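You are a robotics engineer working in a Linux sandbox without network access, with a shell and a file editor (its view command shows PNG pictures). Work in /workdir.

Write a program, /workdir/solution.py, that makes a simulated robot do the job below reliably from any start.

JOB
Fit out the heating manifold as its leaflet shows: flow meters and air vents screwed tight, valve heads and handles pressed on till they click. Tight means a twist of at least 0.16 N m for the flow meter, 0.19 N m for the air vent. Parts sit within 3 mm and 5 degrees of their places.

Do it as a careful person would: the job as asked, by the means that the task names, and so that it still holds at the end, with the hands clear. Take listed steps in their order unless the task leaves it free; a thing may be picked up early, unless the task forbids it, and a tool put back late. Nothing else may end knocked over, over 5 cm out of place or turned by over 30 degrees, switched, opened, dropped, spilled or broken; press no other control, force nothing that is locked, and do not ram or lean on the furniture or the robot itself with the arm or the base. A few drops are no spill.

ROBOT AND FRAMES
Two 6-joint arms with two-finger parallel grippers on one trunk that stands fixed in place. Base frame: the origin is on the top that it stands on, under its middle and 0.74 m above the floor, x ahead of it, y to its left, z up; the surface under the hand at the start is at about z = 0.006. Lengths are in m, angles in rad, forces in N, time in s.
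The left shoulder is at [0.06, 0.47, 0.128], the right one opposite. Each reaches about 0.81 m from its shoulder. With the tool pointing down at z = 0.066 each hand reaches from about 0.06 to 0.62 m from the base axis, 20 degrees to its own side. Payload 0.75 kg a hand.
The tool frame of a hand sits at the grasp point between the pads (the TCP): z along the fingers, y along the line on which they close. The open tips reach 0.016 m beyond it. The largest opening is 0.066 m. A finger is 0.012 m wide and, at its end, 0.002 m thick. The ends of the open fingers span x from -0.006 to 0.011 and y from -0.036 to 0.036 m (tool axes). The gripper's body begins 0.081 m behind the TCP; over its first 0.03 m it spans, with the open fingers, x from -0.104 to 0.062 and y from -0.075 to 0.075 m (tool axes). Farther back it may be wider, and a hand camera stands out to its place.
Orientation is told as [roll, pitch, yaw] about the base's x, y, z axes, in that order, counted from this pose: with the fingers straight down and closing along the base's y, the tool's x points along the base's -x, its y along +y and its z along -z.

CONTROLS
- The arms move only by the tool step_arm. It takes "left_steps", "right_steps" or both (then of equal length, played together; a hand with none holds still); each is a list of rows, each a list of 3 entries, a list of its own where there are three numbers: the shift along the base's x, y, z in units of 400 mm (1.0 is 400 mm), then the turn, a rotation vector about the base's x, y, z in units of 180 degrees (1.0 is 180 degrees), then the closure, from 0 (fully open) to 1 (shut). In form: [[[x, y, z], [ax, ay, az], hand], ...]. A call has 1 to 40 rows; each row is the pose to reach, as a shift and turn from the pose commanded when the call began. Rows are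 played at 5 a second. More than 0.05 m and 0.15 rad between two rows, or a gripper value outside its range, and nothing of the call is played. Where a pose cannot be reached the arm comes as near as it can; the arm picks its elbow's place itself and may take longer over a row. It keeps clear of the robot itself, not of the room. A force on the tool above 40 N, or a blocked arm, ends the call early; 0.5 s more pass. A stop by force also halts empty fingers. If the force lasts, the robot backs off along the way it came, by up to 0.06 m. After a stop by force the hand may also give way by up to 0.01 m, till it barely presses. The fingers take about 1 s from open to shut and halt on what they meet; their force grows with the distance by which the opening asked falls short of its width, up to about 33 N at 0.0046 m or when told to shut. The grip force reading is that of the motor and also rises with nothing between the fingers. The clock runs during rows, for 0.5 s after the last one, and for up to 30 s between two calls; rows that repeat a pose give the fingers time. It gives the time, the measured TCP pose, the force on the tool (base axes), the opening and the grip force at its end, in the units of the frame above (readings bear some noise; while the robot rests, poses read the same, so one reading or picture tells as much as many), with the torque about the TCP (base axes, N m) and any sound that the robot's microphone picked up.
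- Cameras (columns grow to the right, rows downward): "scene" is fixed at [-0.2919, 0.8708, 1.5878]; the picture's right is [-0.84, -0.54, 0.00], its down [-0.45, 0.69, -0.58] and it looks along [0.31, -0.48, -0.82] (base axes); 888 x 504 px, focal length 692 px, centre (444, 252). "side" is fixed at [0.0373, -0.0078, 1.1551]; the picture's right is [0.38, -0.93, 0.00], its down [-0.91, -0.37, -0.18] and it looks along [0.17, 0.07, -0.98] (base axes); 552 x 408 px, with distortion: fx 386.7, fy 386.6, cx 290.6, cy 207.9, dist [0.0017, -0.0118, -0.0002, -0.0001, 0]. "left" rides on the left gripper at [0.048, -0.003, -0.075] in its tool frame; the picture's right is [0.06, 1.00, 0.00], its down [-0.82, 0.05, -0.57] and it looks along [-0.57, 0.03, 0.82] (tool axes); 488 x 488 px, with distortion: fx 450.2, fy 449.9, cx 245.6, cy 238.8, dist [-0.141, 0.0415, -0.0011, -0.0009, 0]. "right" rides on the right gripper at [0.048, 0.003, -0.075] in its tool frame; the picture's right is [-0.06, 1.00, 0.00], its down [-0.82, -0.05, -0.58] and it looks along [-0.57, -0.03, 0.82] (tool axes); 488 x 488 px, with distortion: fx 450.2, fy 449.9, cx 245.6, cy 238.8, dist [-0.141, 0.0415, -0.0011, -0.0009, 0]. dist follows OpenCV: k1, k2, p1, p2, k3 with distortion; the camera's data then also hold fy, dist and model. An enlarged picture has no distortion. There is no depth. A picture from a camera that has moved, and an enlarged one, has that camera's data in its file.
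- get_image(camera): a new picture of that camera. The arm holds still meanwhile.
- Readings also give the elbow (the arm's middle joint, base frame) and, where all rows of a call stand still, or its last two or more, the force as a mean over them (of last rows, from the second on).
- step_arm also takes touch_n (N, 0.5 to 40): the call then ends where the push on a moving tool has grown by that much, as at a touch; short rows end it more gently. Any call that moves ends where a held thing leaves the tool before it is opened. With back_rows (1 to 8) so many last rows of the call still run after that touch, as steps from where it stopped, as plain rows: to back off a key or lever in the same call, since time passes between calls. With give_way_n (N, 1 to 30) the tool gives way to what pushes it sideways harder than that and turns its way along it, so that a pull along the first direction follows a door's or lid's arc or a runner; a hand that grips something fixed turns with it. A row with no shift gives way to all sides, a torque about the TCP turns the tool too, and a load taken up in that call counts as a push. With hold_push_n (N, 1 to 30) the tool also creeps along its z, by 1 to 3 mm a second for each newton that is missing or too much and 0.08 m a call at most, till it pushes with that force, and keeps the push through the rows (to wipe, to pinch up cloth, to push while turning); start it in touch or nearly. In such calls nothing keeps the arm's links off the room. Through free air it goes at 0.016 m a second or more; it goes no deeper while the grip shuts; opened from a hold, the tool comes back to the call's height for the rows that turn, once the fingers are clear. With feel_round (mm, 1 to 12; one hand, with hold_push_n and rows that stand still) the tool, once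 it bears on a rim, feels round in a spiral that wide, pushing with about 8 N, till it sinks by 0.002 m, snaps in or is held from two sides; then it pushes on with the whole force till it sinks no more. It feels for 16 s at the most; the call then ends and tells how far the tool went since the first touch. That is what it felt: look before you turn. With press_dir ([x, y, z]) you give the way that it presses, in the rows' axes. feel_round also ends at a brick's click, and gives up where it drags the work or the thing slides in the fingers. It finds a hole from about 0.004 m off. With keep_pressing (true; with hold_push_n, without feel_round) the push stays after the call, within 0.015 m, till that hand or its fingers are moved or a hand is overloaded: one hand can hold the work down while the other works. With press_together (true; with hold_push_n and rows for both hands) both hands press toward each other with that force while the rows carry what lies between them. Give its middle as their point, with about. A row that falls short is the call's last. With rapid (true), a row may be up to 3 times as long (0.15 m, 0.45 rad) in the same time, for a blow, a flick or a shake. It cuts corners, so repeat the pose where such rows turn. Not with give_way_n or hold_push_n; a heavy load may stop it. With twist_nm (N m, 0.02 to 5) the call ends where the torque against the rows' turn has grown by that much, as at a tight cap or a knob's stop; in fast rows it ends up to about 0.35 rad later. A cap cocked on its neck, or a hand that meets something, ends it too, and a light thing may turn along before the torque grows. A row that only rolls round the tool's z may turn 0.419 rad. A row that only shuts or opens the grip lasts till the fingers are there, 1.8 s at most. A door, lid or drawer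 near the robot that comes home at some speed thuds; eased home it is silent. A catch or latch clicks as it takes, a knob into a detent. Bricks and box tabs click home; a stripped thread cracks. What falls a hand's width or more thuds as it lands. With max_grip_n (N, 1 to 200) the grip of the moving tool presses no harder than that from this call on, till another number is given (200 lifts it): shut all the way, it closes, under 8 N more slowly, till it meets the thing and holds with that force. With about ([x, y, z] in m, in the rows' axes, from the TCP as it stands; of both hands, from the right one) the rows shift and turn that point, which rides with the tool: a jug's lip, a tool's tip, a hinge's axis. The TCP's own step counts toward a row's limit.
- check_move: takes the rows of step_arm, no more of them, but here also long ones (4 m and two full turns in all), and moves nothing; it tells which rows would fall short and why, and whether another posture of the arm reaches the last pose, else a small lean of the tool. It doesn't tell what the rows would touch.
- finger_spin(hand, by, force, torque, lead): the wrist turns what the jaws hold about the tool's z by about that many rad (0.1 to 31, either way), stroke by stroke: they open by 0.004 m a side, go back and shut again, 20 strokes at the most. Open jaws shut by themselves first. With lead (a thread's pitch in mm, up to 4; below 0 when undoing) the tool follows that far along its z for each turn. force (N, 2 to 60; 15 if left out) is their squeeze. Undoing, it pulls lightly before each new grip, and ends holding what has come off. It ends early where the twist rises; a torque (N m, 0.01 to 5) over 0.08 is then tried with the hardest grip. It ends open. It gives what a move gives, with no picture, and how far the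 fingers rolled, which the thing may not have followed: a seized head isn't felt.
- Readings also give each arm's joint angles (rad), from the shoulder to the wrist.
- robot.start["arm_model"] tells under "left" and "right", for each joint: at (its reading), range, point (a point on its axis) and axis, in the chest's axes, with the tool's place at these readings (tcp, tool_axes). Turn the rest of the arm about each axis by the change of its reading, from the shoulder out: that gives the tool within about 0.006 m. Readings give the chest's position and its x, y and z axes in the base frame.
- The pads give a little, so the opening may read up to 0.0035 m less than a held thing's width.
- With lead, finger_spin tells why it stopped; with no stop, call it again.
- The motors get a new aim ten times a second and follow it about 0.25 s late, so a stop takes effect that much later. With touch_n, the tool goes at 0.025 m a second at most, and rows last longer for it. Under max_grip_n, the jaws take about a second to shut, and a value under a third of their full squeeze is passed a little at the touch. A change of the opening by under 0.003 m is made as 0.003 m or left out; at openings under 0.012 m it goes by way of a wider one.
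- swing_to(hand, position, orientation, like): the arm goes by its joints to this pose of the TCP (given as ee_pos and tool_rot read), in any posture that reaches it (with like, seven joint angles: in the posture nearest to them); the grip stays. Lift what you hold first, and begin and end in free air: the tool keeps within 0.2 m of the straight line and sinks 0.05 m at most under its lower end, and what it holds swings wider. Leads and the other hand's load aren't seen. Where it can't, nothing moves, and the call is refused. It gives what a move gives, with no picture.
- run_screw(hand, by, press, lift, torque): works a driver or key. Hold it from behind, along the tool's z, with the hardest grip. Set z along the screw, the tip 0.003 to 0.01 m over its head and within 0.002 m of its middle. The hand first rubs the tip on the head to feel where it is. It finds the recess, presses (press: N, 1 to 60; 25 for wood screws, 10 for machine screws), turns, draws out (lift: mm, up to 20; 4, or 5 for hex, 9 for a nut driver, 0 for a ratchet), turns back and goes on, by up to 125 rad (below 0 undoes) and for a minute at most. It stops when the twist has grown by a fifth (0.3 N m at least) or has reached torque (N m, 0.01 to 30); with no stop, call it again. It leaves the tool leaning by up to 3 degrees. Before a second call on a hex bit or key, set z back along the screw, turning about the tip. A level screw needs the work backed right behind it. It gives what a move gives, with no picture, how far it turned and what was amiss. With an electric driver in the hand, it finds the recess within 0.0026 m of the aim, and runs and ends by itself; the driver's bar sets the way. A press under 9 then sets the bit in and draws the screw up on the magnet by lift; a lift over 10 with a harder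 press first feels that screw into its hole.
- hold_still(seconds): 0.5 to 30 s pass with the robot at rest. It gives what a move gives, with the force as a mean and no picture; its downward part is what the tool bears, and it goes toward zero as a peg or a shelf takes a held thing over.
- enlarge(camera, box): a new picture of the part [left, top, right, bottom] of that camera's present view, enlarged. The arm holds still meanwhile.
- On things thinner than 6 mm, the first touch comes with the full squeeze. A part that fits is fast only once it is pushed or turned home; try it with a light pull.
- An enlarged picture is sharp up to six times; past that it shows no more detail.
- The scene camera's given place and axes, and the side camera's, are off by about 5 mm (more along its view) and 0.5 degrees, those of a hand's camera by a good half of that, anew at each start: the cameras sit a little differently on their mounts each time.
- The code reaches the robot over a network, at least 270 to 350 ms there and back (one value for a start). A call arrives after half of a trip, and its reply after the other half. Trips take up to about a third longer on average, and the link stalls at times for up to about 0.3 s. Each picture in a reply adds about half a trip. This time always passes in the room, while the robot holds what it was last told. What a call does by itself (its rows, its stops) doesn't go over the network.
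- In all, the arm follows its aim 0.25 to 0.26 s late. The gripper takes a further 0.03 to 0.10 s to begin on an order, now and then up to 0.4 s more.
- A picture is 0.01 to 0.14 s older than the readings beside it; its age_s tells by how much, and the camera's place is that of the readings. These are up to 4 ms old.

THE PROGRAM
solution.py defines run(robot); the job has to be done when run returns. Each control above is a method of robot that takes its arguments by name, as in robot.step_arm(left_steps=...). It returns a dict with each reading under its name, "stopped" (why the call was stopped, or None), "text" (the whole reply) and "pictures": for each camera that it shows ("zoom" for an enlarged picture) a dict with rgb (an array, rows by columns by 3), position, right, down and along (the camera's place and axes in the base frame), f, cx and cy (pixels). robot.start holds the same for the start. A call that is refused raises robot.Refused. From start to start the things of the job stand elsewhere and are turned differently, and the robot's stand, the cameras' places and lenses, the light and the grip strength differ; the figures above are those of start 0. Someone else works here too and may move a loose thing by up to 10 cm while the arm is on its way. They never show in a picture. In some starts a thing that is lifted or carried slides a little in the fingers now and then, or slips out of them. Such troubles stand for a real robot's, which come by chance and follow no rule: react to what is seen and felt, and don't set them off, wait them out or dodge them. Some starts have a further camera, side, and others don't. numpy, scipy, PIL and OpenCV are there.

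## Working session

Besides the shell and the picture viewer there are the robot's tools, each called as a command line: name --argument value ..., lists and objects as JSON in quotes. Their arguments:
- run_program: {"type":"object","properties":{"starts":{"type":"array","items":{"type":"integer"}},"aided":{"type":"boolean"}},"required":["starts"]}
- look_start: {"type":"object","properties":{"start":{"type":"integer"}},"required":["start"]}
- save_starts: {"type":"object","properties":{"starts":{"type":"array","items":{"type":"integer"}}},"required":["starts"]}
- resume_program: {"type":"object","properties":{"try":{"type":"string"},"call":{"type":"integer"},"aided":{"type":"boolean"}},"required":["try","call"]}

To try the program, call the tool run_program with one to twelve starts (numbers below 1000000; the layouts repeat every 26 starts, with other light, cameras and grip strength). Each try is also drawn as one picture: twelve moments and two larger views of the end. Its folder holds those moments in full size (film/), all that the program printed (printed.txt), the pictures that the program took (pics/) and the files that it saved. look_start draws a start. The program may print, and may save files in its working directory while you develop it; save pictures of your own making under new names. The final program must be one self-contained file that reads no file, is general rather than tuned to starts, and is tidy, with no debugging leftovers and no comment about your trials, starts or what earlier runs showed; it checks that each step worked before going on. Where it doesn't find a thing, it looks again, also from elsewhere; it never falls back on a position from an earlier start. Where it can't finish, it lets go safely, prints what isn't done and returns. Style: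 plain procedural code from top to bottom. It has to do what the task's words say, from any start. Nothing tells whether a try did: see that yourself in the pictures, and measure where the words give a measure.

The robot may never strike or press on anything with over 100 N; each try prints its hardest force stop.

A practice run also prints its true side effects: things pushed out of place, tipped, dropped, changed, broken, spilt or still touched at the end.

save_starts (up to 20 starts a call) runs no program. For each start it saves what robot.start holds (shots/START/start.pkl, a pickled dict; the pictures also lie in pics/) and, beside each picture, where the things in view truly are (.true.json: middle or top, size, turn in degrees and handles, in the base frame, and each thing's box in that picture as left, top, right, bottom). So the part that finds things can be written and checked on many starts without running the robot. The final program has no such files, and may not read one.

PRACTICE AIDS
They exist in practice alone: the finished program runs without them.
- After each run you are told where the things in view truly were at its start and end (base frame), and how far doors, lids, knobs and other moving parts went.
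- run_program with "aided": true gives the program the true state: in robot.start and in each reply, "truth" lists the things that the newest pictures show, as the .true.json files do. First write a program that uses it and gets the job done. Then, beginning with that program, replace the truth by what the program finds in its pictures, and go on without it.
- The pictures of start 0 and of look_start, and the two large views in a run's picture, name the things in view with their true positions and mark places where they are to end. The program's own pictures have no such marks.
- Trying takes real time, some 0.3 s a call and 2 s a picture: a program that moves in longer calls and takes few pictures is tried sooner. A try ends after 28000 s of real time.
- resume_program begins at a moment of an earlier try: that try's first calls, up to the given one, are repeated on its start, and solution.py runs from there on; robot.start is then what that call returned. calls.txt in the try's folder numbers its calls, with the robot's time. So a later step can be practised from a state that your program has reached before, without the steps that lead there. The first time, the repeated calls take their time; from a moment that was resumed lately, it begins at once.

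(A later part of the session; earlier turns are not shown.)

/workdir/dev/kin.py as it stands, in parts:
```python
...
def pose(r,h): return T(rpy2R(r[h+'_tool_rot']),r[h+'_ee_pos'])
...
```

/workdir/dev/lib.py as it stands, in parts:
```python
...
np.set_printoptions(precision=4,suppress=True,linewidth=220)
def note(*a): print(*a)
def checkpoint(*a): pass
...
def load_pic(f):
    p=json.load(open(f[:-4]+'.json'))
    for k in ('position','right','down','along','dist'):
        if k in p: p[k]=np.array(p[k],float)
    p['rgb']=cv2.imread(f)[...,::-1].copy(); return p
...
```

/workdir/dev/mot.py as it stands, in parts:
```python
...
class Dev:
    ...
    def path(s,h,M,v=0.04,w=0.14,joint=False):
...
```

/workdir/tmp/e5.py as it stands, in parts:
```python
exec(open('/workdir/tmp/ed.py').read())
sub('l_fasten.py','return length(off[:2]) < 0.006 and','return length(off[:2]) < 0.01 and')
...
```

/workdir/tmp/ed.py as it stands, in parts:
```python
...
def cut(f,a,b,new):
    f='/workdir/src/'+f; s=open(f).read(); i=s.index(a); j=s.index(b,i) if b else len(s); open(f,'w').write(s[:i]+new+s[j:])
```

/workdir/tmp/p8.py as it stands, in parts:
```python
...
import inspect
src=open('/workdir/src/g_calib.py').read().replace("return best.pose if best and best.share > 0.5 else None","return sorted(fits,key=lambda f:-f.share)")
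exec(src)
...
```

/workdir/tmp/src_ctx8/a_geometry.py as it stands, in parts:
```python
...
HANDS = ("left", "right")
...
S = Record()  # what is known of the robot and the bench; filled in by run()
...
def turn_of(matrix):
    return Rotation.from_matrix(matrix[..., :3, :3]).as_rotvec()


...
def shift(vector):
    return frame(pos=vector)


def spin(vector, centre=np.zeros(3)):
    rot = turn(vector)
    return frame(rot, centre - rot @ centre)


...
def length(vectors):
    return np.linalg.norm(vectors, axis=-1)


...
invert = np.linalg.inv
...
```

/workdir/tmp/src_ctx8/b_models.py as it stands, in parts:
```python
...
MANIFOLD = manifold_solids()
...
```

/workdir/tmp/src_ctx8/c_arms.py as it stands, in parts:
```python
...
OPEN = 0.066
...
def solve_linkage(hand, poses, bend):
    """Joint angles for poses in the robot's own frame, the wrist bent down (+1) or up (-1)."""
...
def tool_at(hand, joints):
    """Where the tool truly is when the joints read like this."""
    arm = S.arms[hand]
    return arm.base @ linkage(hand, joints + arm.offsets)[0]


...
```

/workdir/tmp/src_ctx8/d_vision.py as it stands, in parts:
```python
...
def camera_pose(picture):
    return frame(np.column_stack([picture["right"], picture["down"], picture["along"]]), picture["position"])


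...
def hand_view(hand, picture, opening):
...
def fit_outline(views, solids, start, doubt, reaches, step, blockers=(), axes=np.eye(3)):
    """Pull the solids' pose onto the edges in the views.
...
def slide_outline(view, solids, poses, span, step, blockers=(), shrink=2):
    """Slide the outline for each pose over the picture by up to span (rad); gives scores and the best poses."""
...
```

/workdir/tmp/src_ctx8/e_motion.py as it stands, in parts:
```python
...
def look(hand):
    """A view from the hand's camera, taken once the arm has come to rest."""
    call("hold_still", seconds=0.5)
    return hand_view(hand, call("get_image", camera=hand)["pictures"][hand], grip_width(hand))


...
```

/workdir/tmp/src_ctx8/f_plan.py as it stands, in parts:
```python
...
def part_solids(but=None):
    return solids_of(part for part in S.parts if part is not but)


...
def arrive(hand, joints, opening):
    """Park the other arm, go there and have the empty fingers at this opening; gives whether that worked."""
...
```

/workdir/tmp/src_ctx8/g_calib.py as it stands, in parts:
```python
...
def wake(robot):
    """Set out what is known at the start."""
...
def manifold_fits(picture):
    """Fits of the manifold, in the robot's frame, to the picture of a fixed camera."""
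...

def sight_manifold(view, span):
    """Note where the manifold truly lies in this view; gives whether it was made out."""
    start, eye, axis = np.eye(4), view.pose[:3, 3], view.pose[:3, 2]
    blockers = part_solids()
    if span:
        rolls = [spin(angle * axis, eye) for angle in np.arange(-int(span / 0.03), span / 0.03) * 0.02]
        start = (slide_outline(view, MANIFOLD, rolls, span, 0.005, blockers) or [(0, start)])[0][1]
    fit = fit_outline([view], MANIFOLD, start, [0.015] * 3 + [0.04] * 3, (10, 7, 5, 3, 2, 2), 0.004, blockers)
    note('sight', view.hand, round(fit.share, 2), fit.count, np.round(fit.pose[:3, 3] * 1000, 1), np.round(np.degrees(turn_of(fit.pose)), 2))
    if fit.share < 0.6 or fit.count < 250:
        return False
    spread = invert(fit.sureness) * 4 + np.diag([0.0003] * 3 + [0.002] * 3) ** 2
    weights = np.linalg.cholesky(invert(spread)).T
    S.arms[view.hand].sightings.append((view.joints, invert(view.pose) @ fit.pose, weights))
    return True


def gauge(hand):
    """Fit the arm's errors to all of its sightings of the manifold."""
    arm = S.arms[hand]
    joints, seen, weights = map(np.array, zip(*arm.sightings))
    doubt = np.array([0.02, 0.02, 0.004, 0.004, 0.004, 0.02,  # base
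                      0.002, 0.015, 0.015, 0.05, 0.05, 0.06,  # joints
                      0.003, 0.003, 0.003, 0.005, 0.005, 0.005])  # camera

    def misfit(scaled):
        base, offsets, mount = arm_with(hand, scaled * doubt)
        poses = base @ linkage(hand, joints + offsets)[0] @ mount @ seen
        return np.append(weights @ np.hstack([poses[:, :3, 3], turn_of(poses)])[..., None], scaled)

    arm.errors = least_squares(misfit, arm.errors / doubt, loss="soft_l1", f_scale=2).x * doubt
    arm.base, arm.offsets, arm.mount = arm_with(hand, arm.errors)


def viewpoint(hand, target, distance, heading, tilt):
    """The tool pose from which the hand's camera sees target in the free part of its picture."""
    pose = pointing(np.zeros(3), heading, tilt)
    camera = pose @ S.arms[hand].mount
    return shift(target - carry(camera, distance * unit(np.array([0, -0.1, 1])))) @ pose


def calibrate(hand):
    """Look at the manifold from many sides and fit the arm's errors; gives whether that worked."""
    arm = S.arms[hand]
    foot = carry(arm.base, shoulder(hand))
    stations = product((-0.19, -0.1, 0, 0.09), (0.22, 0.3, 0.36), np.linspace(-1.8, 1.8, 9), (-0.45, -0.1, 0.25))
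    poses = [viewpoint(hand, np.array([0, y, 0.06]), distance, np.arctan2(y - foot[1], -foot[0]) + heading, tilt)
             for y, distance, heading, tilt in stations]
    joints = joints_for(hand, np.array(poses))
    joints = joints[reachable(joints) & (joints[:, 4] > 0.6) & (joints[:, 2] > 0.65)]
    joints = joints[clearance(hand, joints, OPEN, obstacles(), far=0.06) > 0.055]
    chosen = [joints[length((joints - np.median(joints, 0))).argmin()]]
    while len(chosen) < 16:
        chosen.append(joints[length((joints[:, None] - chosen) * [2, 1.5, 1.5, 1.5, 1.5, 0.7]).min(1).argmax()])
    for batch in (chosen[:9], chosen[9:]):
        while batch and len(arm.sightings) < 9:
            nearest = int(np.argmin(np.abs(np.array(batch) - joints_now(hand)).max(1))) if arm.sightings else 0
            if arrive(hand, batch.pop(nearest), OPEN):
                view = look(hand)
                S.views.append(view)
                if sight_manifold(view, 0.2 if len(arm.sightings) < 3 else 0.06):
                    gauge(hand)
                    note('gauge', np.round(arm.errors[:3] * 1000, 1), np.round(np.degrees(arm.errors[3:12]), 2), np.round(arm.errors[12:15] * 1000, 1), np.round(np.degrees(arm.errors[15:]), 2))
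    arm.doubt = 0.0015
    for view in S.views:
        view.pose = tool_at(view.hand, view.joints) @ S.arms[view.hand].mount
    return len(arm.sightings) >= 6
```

```bash
cd /workdir && cat > tmp/e1.py <<'E'
exec(open('/workdir/tmp/ed.py').read())
s=open('/workdir/src/g_calib.py').read()
i,j,k=s.index('def sight_manifold'),s.index('def gauge'),s.index('def viewpoint')
new='''def sight_manifold(view):
    """Find where the manifold truly lies in this view and gauge the arm anew; gives whether it was made out."""
    arm, blockers = S.arms[view.hand], part_solids()
    view.pose = tool_at(view.hand, view.joints) @ arm.mount
    span = 0.06 if len(arm.sightings) > 2 else 0.18
    asides = [0] if arm.sightings else np.linspace(-0.05, 0.05, 5)
    guesses = [spin(angle * view.pose[:3, 2], view.pose[:3, 3]) @ shift((x, y, 0))
               for angle, x, y in product(np.linspace(-0.6 * span, 0.6 * span, 1 + round(span / 0.018)), asides, asides)]
    starts = [pose for _, pose in slide_outline(view, MANIFOLD, guesses, span, 0.005, blockers)] or [np.eye(4)]
    fit = max((fit_outline([view], MANIFOLD, start, [0.015] * 3 + [0.04] * 3, (10, 7, 5, 3, 2, 2), 0.004, blockers)
               for start in starts[:len(asides)]), key=lambda fit: fit.share)
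    note('sight', view.hand, round(fit.share, 2), fit.count, np.round(fit.pose[:3, 3] * 1000, 1), np.round(np.degrees(turn_of(fit.pose)), 2))
    if fit.share < (0.6 if arm.sightings else 0.66) or fit.count < 250:
        return False
    spread = invert(fit.sureness) * 4 + np.diag([0.0003] * 3 + [0.002] * 3) ** 2
    arm.sightings.append((view.joints, invert(view.pose) @ fit.pose, np.linalg.cholesky(invert(spread)).T))
    gauge(view.hand)
    note('gauge', np.round(arm.errors[:3] * 1000, 1), np.round(np.degrees(arm.errors[3:12]), 2), np.round(arm.errors[12:15] * 1000, 1), np.round(np.degrees(arm.errors[15:]), 2))
    return True


'''
open('/workdir/src/g_calib.py','w').write(s[:i]+s[j:k]+new+s[k:])
cut('g_calib.py','    for batch in (chosen[:9]','    arm.doubt = 0.0015','''    missed = []
    for batch in (chosen[:9], chosen[9:]):
        while batch and len(arm.sightings) < 9:
            nearest = int(np.argmin(np.abs(np.array(batch) - joints_now(hand)).max(1))) if arm.sightings else 0
            if arrive(hand, batch.pop(nearest), OPEN):
                S.views.append(look(hand))
                if sight_manifold(S.views[-1]):
                    missed = [view for view in missed if not sight_manifold(view)]
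                else:
                    missed.append(S.views[-1])
''')
E
python3 tmp/e1.py
cat > tmp/q2.py <<'E'
exec(open('/workdir/dev/lib.py').read())
import types
st=pickle.load(open('/workdir/shots/2006/start.pkl','rb'))
R='/workdir/runs/044_start2006/pics/'
fs=sorted(glob.glob(R+'0*_left.png'))[1:]
hand='left'
def fresh(extra=(0,0,0)):
    wake(types.SimpleNamespace(start=st))
    S.manifold=shift(extra)@M0
    for h in HANDS: S.arms[h].base=invert(S.manifold)
M0=max(manifold_fits(load_pic(R+'003_scene.png')),key=lambda f:f.share).pose
gauge=lambda h:None
_n=note
def note(*a):
    if a[0]=='sight': _n(*a,end=' ')
for f in fs:
    fresh(); arm=S.arms[hand]
    p=load_pic(f)
    joints=solve_linkage(hand,camera_pose(p)@invert(arm.told_mount),1)
    joints_now=lambda h: joints
    v=hand_view(hand,p,0.066)
    t=time.time(); print(sight_manifold(v),round(time.time()-t,1))
E
sed -i 's/^def note(\*a): print(\*a)/def note(*a,**k): print(*a,**k)/' dev/lib.py; python3 tmp/q2.py
```

```text
sight left 0.84 944 [ 12.4 -37.1  -6.1] [ 1.23 -1.83 -2.74] True 3.9
sight left 0.79 1491 [  6.4 -31.5 -16.9] [ 1.81 -1.36 -2.62] True 5.8
sight left 0.88 855 [ 12.5 -41.1  -6.4] [ 1.48 -2.22 -2.93] True 4.4
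sight left 0.87 1013 [  7.6 -29.9 -15.5] [ 1.22 -1.18 -2.45] True 5.1
sight left 0.72 928 [ 16.  -40.6  -8. ] [ 0.67 -1.63 -2.2 ] True 4.7
sight left 0.73 769 [ 19.5 -30.9  -5. ] [ 1.25 -2.07 -2.06] True 4.4
sight left 0.83 530 [ 12.8 -41.9  -5.8] [ 0.87 -1.74 -2.97] True 3.8
sight left 0.82 651 [ 17.1 -42.4  -0.6] [ 1.47 -2.16 -2.54] True 3.4
sight left 0.7 489 [ 15.5 -35.   -5. ] [ 1.5  -2.11 -3.02] True 3.5
sight left 0.76 1550 [ 11.1 -30.  -11.6] [ 1.37 -1.51 -2.38] True 6.2
sight left 0.84 893 [  6.7 -38.2 -11. ] [ 1.69 -1.97 -3.21] True 4.5
sight left 0.85 826 [ 14.4 -40.   -6.7] [ 1.1  -1.53 -2.31] True 4.7
sight left 0.43 752 [  9.3 -42.5  -9.4] [ 1.6   3.09 -2.92] False 3.8
sight left 0.88 1193 [ 17.4 -37.2  -5.1] [ 1.4  -2.38 -2.56] True 4.8
sight left 0.79 918 [ 15.9 -33.8 -10.7] [ 1.1  -2.28 -2.44] True 4.0
sight left 0.79 1129 [ 10.4 -32.6 -13.7] [ 1.29 -2.09 -2.8 ] True 4.9
```

```bash
cd /workdir && cat runs/044_start2004/printed.txt | head -20; ls runs/044_start2004/pics/*.png | wc -l; grep -c . runs/044_start2004/calls.txt; awk '{print $4}' runs/044_start2004/calls.txt | sort | uniq -c; ls runs/044_start2004/pics/*.png | awk -F/ '{print $4}' | tr '\n' ' '
```

```text
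One flow meter is tight at 0.29 N m.
One flow meter is tight at 0.31 N m.
One flow meter is tight at 0.28 N m.
Not done: one flow meter is not fitted.
Not done: one air vent is not fitted.
Not done: one air vent is not fitted.
Not done: one valve head is not fitted.
Not done: one valve head is not fitted.
Not done: one valve head is not fitted.
Not done: one valve head is not fitted.
Not done: one red handle is not fitted.
Not done: one blue handle is not fitted.
188
943
    184 get_image
    183 hold_still
    546 step_arm
     30 swing_to
000_left.png 000_right.png 000_scene.png 000_side.png 003_scene.png 007_left.png 011_left.png 015_left.png 018_left.png 022_left.png 026_left.png 029_left.png 033_left.png 037_left.png 041_left.png 046_right.png 050_right.png 053_right.png 057_right.png 061_right.png 065_right.png 068_right.png 072_right.png 076_right.png 079_right.png 086_left.png 1000_right.png 1004_left.png 108_left.png 123_left.png 129_right.png 145_right.png 150_right.png 163_right.png 174_right.png 178_right.png 182_right.png 193_right.png 201_left.png 254_right.png 264_right.png 268_right.png 272_right.png 283_right.png 291_left.png 320_left.png 323_left.png 326_left.png 332_right.png 335_right.png 339_left.png 344_right.png 347_right.png 350_right.png 353_right.png 356_right.png 359_right.png 364_left.png 367_left.png 370_left.png 373_left.png 376_left.png 380_left.png 383_left.png 386_left.png 389_left.png 392_left.png 397_right.png 400_right.png 403_right.png 406_right.png 409_right.png 412_right.png 415_right.png 419_right.png 423_left.png 426_left.png 429_left.png 432_left.png 437_left.png 440_left.png 443_left.png 446_left.png 449_left.png 452_left.png 456_right.png 460_right.png 463_right.png 466_right.png 469_right.png 472_right.png 475_right.png 480_left.png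 484_left.png 487_left.png 490_left.png 493_left.png 496_left.png 499_left.png 503_left.png 506_left.png 509_left.png 513_left.png 524_left.png 530_left.png 542_left.png 545_left.png 549_right.png 552_right.png 555_right.png 558_right.png 562_right.png 565_right.png 568_right.png 572_left.png 575_left.png 578_left.png 581_left.png 585_left.png 588_left.png 591_left.png 594_left.png 598_left.png 602_right.png 605_right.png 608_right.png 611_right.png 615_right.png 618_right.png 621_right.png 624_right.png 628_left.png 631_left.png 634_left.png 637_left.png 640_left.png 643_left.png 647_left.png 650_left.png 654_left.png 657_left.png 661_right.png 664_right.png 667_right.png 670_right.png 673_right.png 677_right.png 680_right.png 684_left.png 687_left.png 690_left.png 693_left.png 696_left.png 699_left.png 702_left.png 705_left.png 708_left.png 712_left.png 716_left.png 726_left.png 729_left.png 737_left.png 773_left.png 777_left.png 800_left.png 842_left.png 845_left.png 849_right.png 852_right.png 856_right.png 861_left.png 871_left.png 874_left.png 886_left.png 897_left.png 901_left.png 905_left.png 920_left.png 924_left.png 930_left.png 972_left.png 975_left.png 978_left.png 982_right.png 986_left.png 989_left.png 992_left.png 995_left.png 
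```

View /workdir/runs/044_start2004/film.png

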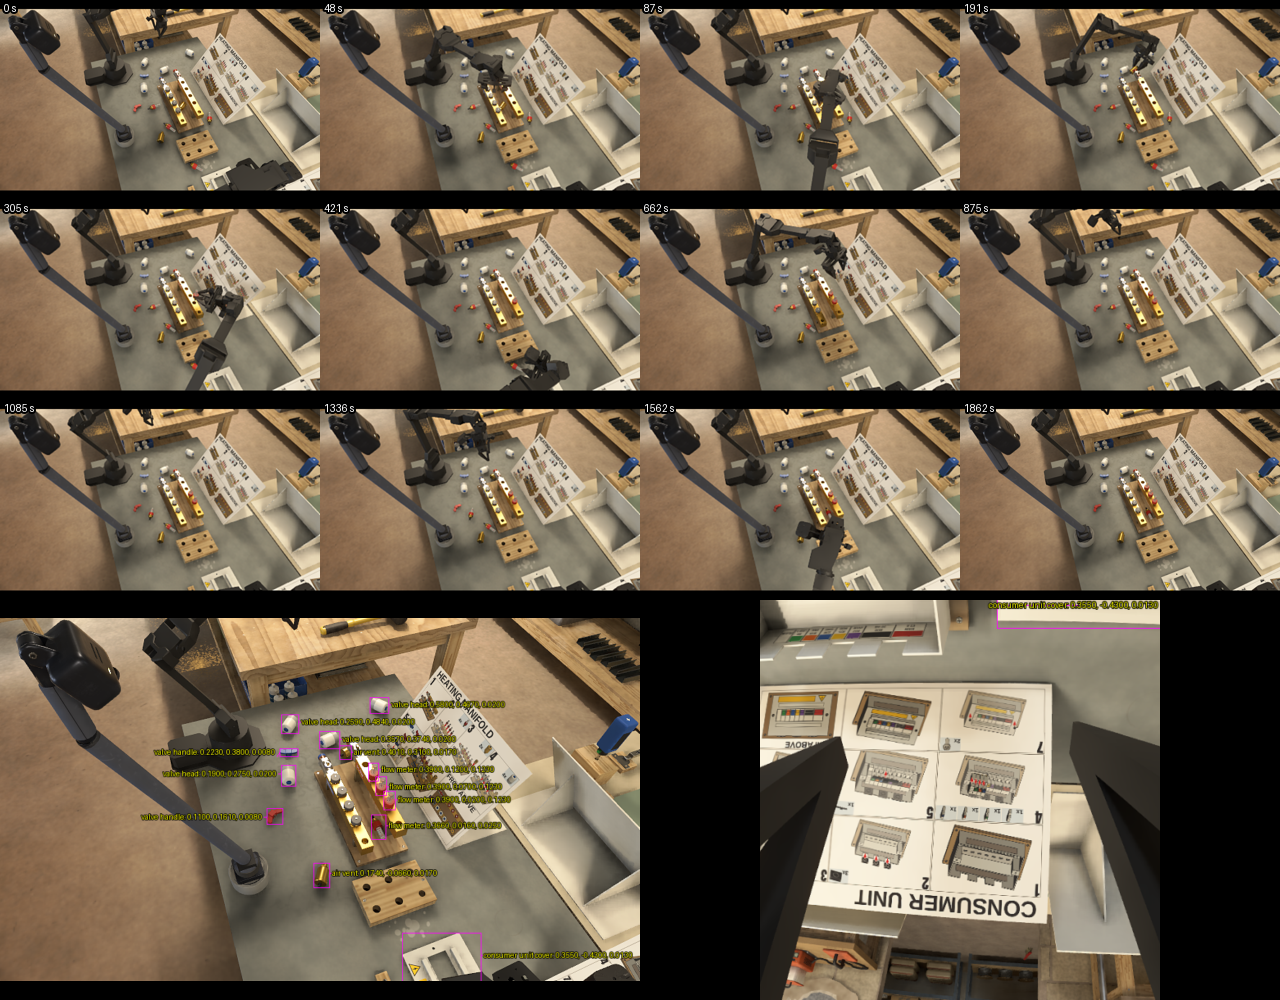

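```bash
cd /workdir && cat > tmp/pics.py <<'E'
import sys,glob,cv2,numpy as np,os
run,a,b,cols=sys.argv[1],int(sys.argv[2]),int(sys.argv[3]),int(sys.argv[4]); h=int(sys.argv[5]) if len(sys.argv)>5 else 400
fs=sorted(glob.glob(f'/workdir/runs/{run}*/pics/*.png'),key=lambda f:int(os.path.basename(f).split('_')[0]))
fs=[f for f in fs if a<=int(os.path.basename(f).split('_')[0])<=b]
ims=[]
for f in fs:
    im=cv2.resize(cv2.imread(f),(h,h),interpolation=cv2.INTER_AREA); cv2.putText(im,os.path.basename(f)[:-4],(4,16),0,0.55,(0,255,255),2); ims.append(im)
while len(ims)%cols: ims.append(np.zeros_like(ims[0]))
cv2.imwrite('/workdir/tmp/a.png',np.vstack([np.hstack(ims[i:i+cols]) for i in range(0,len(ims),cols)]))
E
python3 tmp/pics.py 044_start2004 254 335 4 400; sed -n 235,320p runs/044_start2004/calls.txt | awk '{printf "%s:%s:%s ", $1,$2,substr($4,1,4)}'
```

```text
235:454.2:hold 236:454.5:get_ 237:456.0:step 238:457.3:step 239:458.3:step 240:459.3:step 241:460.3:step 242:462.5:step 243:463.5:step 244:465.5:step 245:466.5:swin 246:467.8:hold 247:468.1:get_ 248:469.8:step 249:472.2:step 250:478.1:step 251:483.4:step 252:484.4:step 253:485.7:hold 254:486.0:get_ 255:488.6:step 256:489.6:step 257:490.6:step 258:492.8:step 259:493.8:step 260:494.8:step 261:495.8:step 262:496.8:step 263:497.8:step 264:498.8:step 265:500.2:step 266:501.6:step 267:503.8:step 268:505.6:step 269:507.2:step 270:510.8:step 271:512.0:step 272:513.0:step 273:514.0:step 274:515.0:step 275:518.2:step 276:519.8:step 277:522.9:step 278:527.8:step 279:530.0:step 280:531.3:hold 281:531.6:get_ 282:538.3:step 283:539.6:hold 284:539.9:get_ 285:542.2:step 286:543.5:hold 287:543.8:get_ 288:552.3:step 289:556.3:step 290:558.6:step 291:559.9:hold 292:560.2:get_ 293:562.4:step 294:563.7:hold 295:564.0:get_ 296:568.4:step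 297:573.7:step 298:575.0:hold 299:575.3:get_ 300:581.6:step 301:588.5:step 302:589.8:hold 303:590.1:get_ 304:594.5:step 305:595.8:hold 306:596.1:get_ 307:601.3:step 308:602.6:hold 309:602.9:get_ 310:607.6:step 311:609.0:hold 312:609.2:get_ 313:611.7:step 314:613.0:hold 315:613.3:get_ 316:617.5:step 317:618.8:hold 318:619.1:get_ 319:625.9:step 320:628.1:step 
```

View /workdir/tmp/a.png

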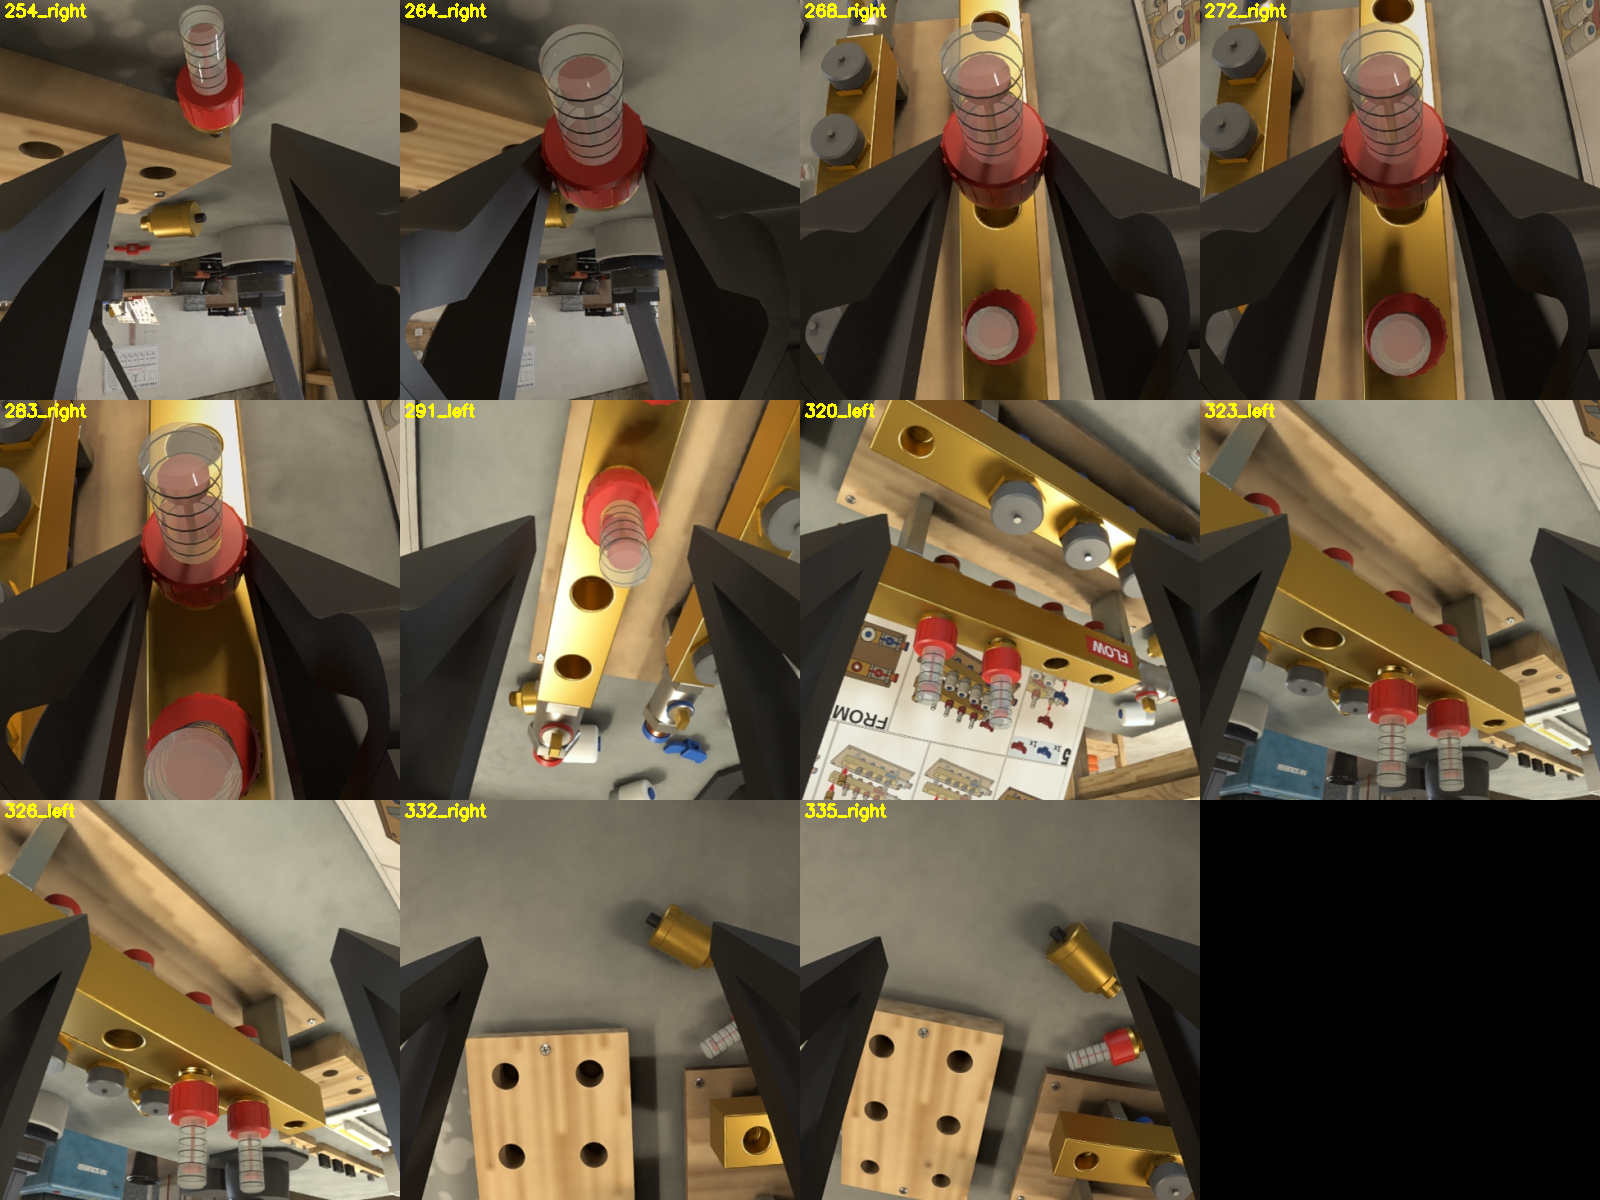

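```bash
cd /workdir && cat exp/full.py && python3 - <<'E'
import json
s=open('/workdir/tmp/src_ctx8/g_calib.py').read()
a=s[s.index('def sight_manifold'):s.index('def gauge')].replace('def sight_manifold','def sight_old')
b=s[s.index('def calibrate'):].replace('def calibrate','def calibrate_old').replace('sight_manifold','sight_old')
P=[json.load(open(f'/workdir/runs/044_start{n}/pics/000_left.json'))['position'] for n in (2001,2002,2003,2004)]
open('/workdir/exp/old.py','w').write('\n'+a+b+f'''
_calibrate=calibrate
def calibrate(hand):
    old=min(length(np.array(S.robot.start["pictures"]["left"]["position"])-p) for p in {P})<3e-4
    note('old',old)
    return (calibrate_old if old else _calibrate)(hand)
''')
E
python3 build.py old full
```

```text
2182 lines
```

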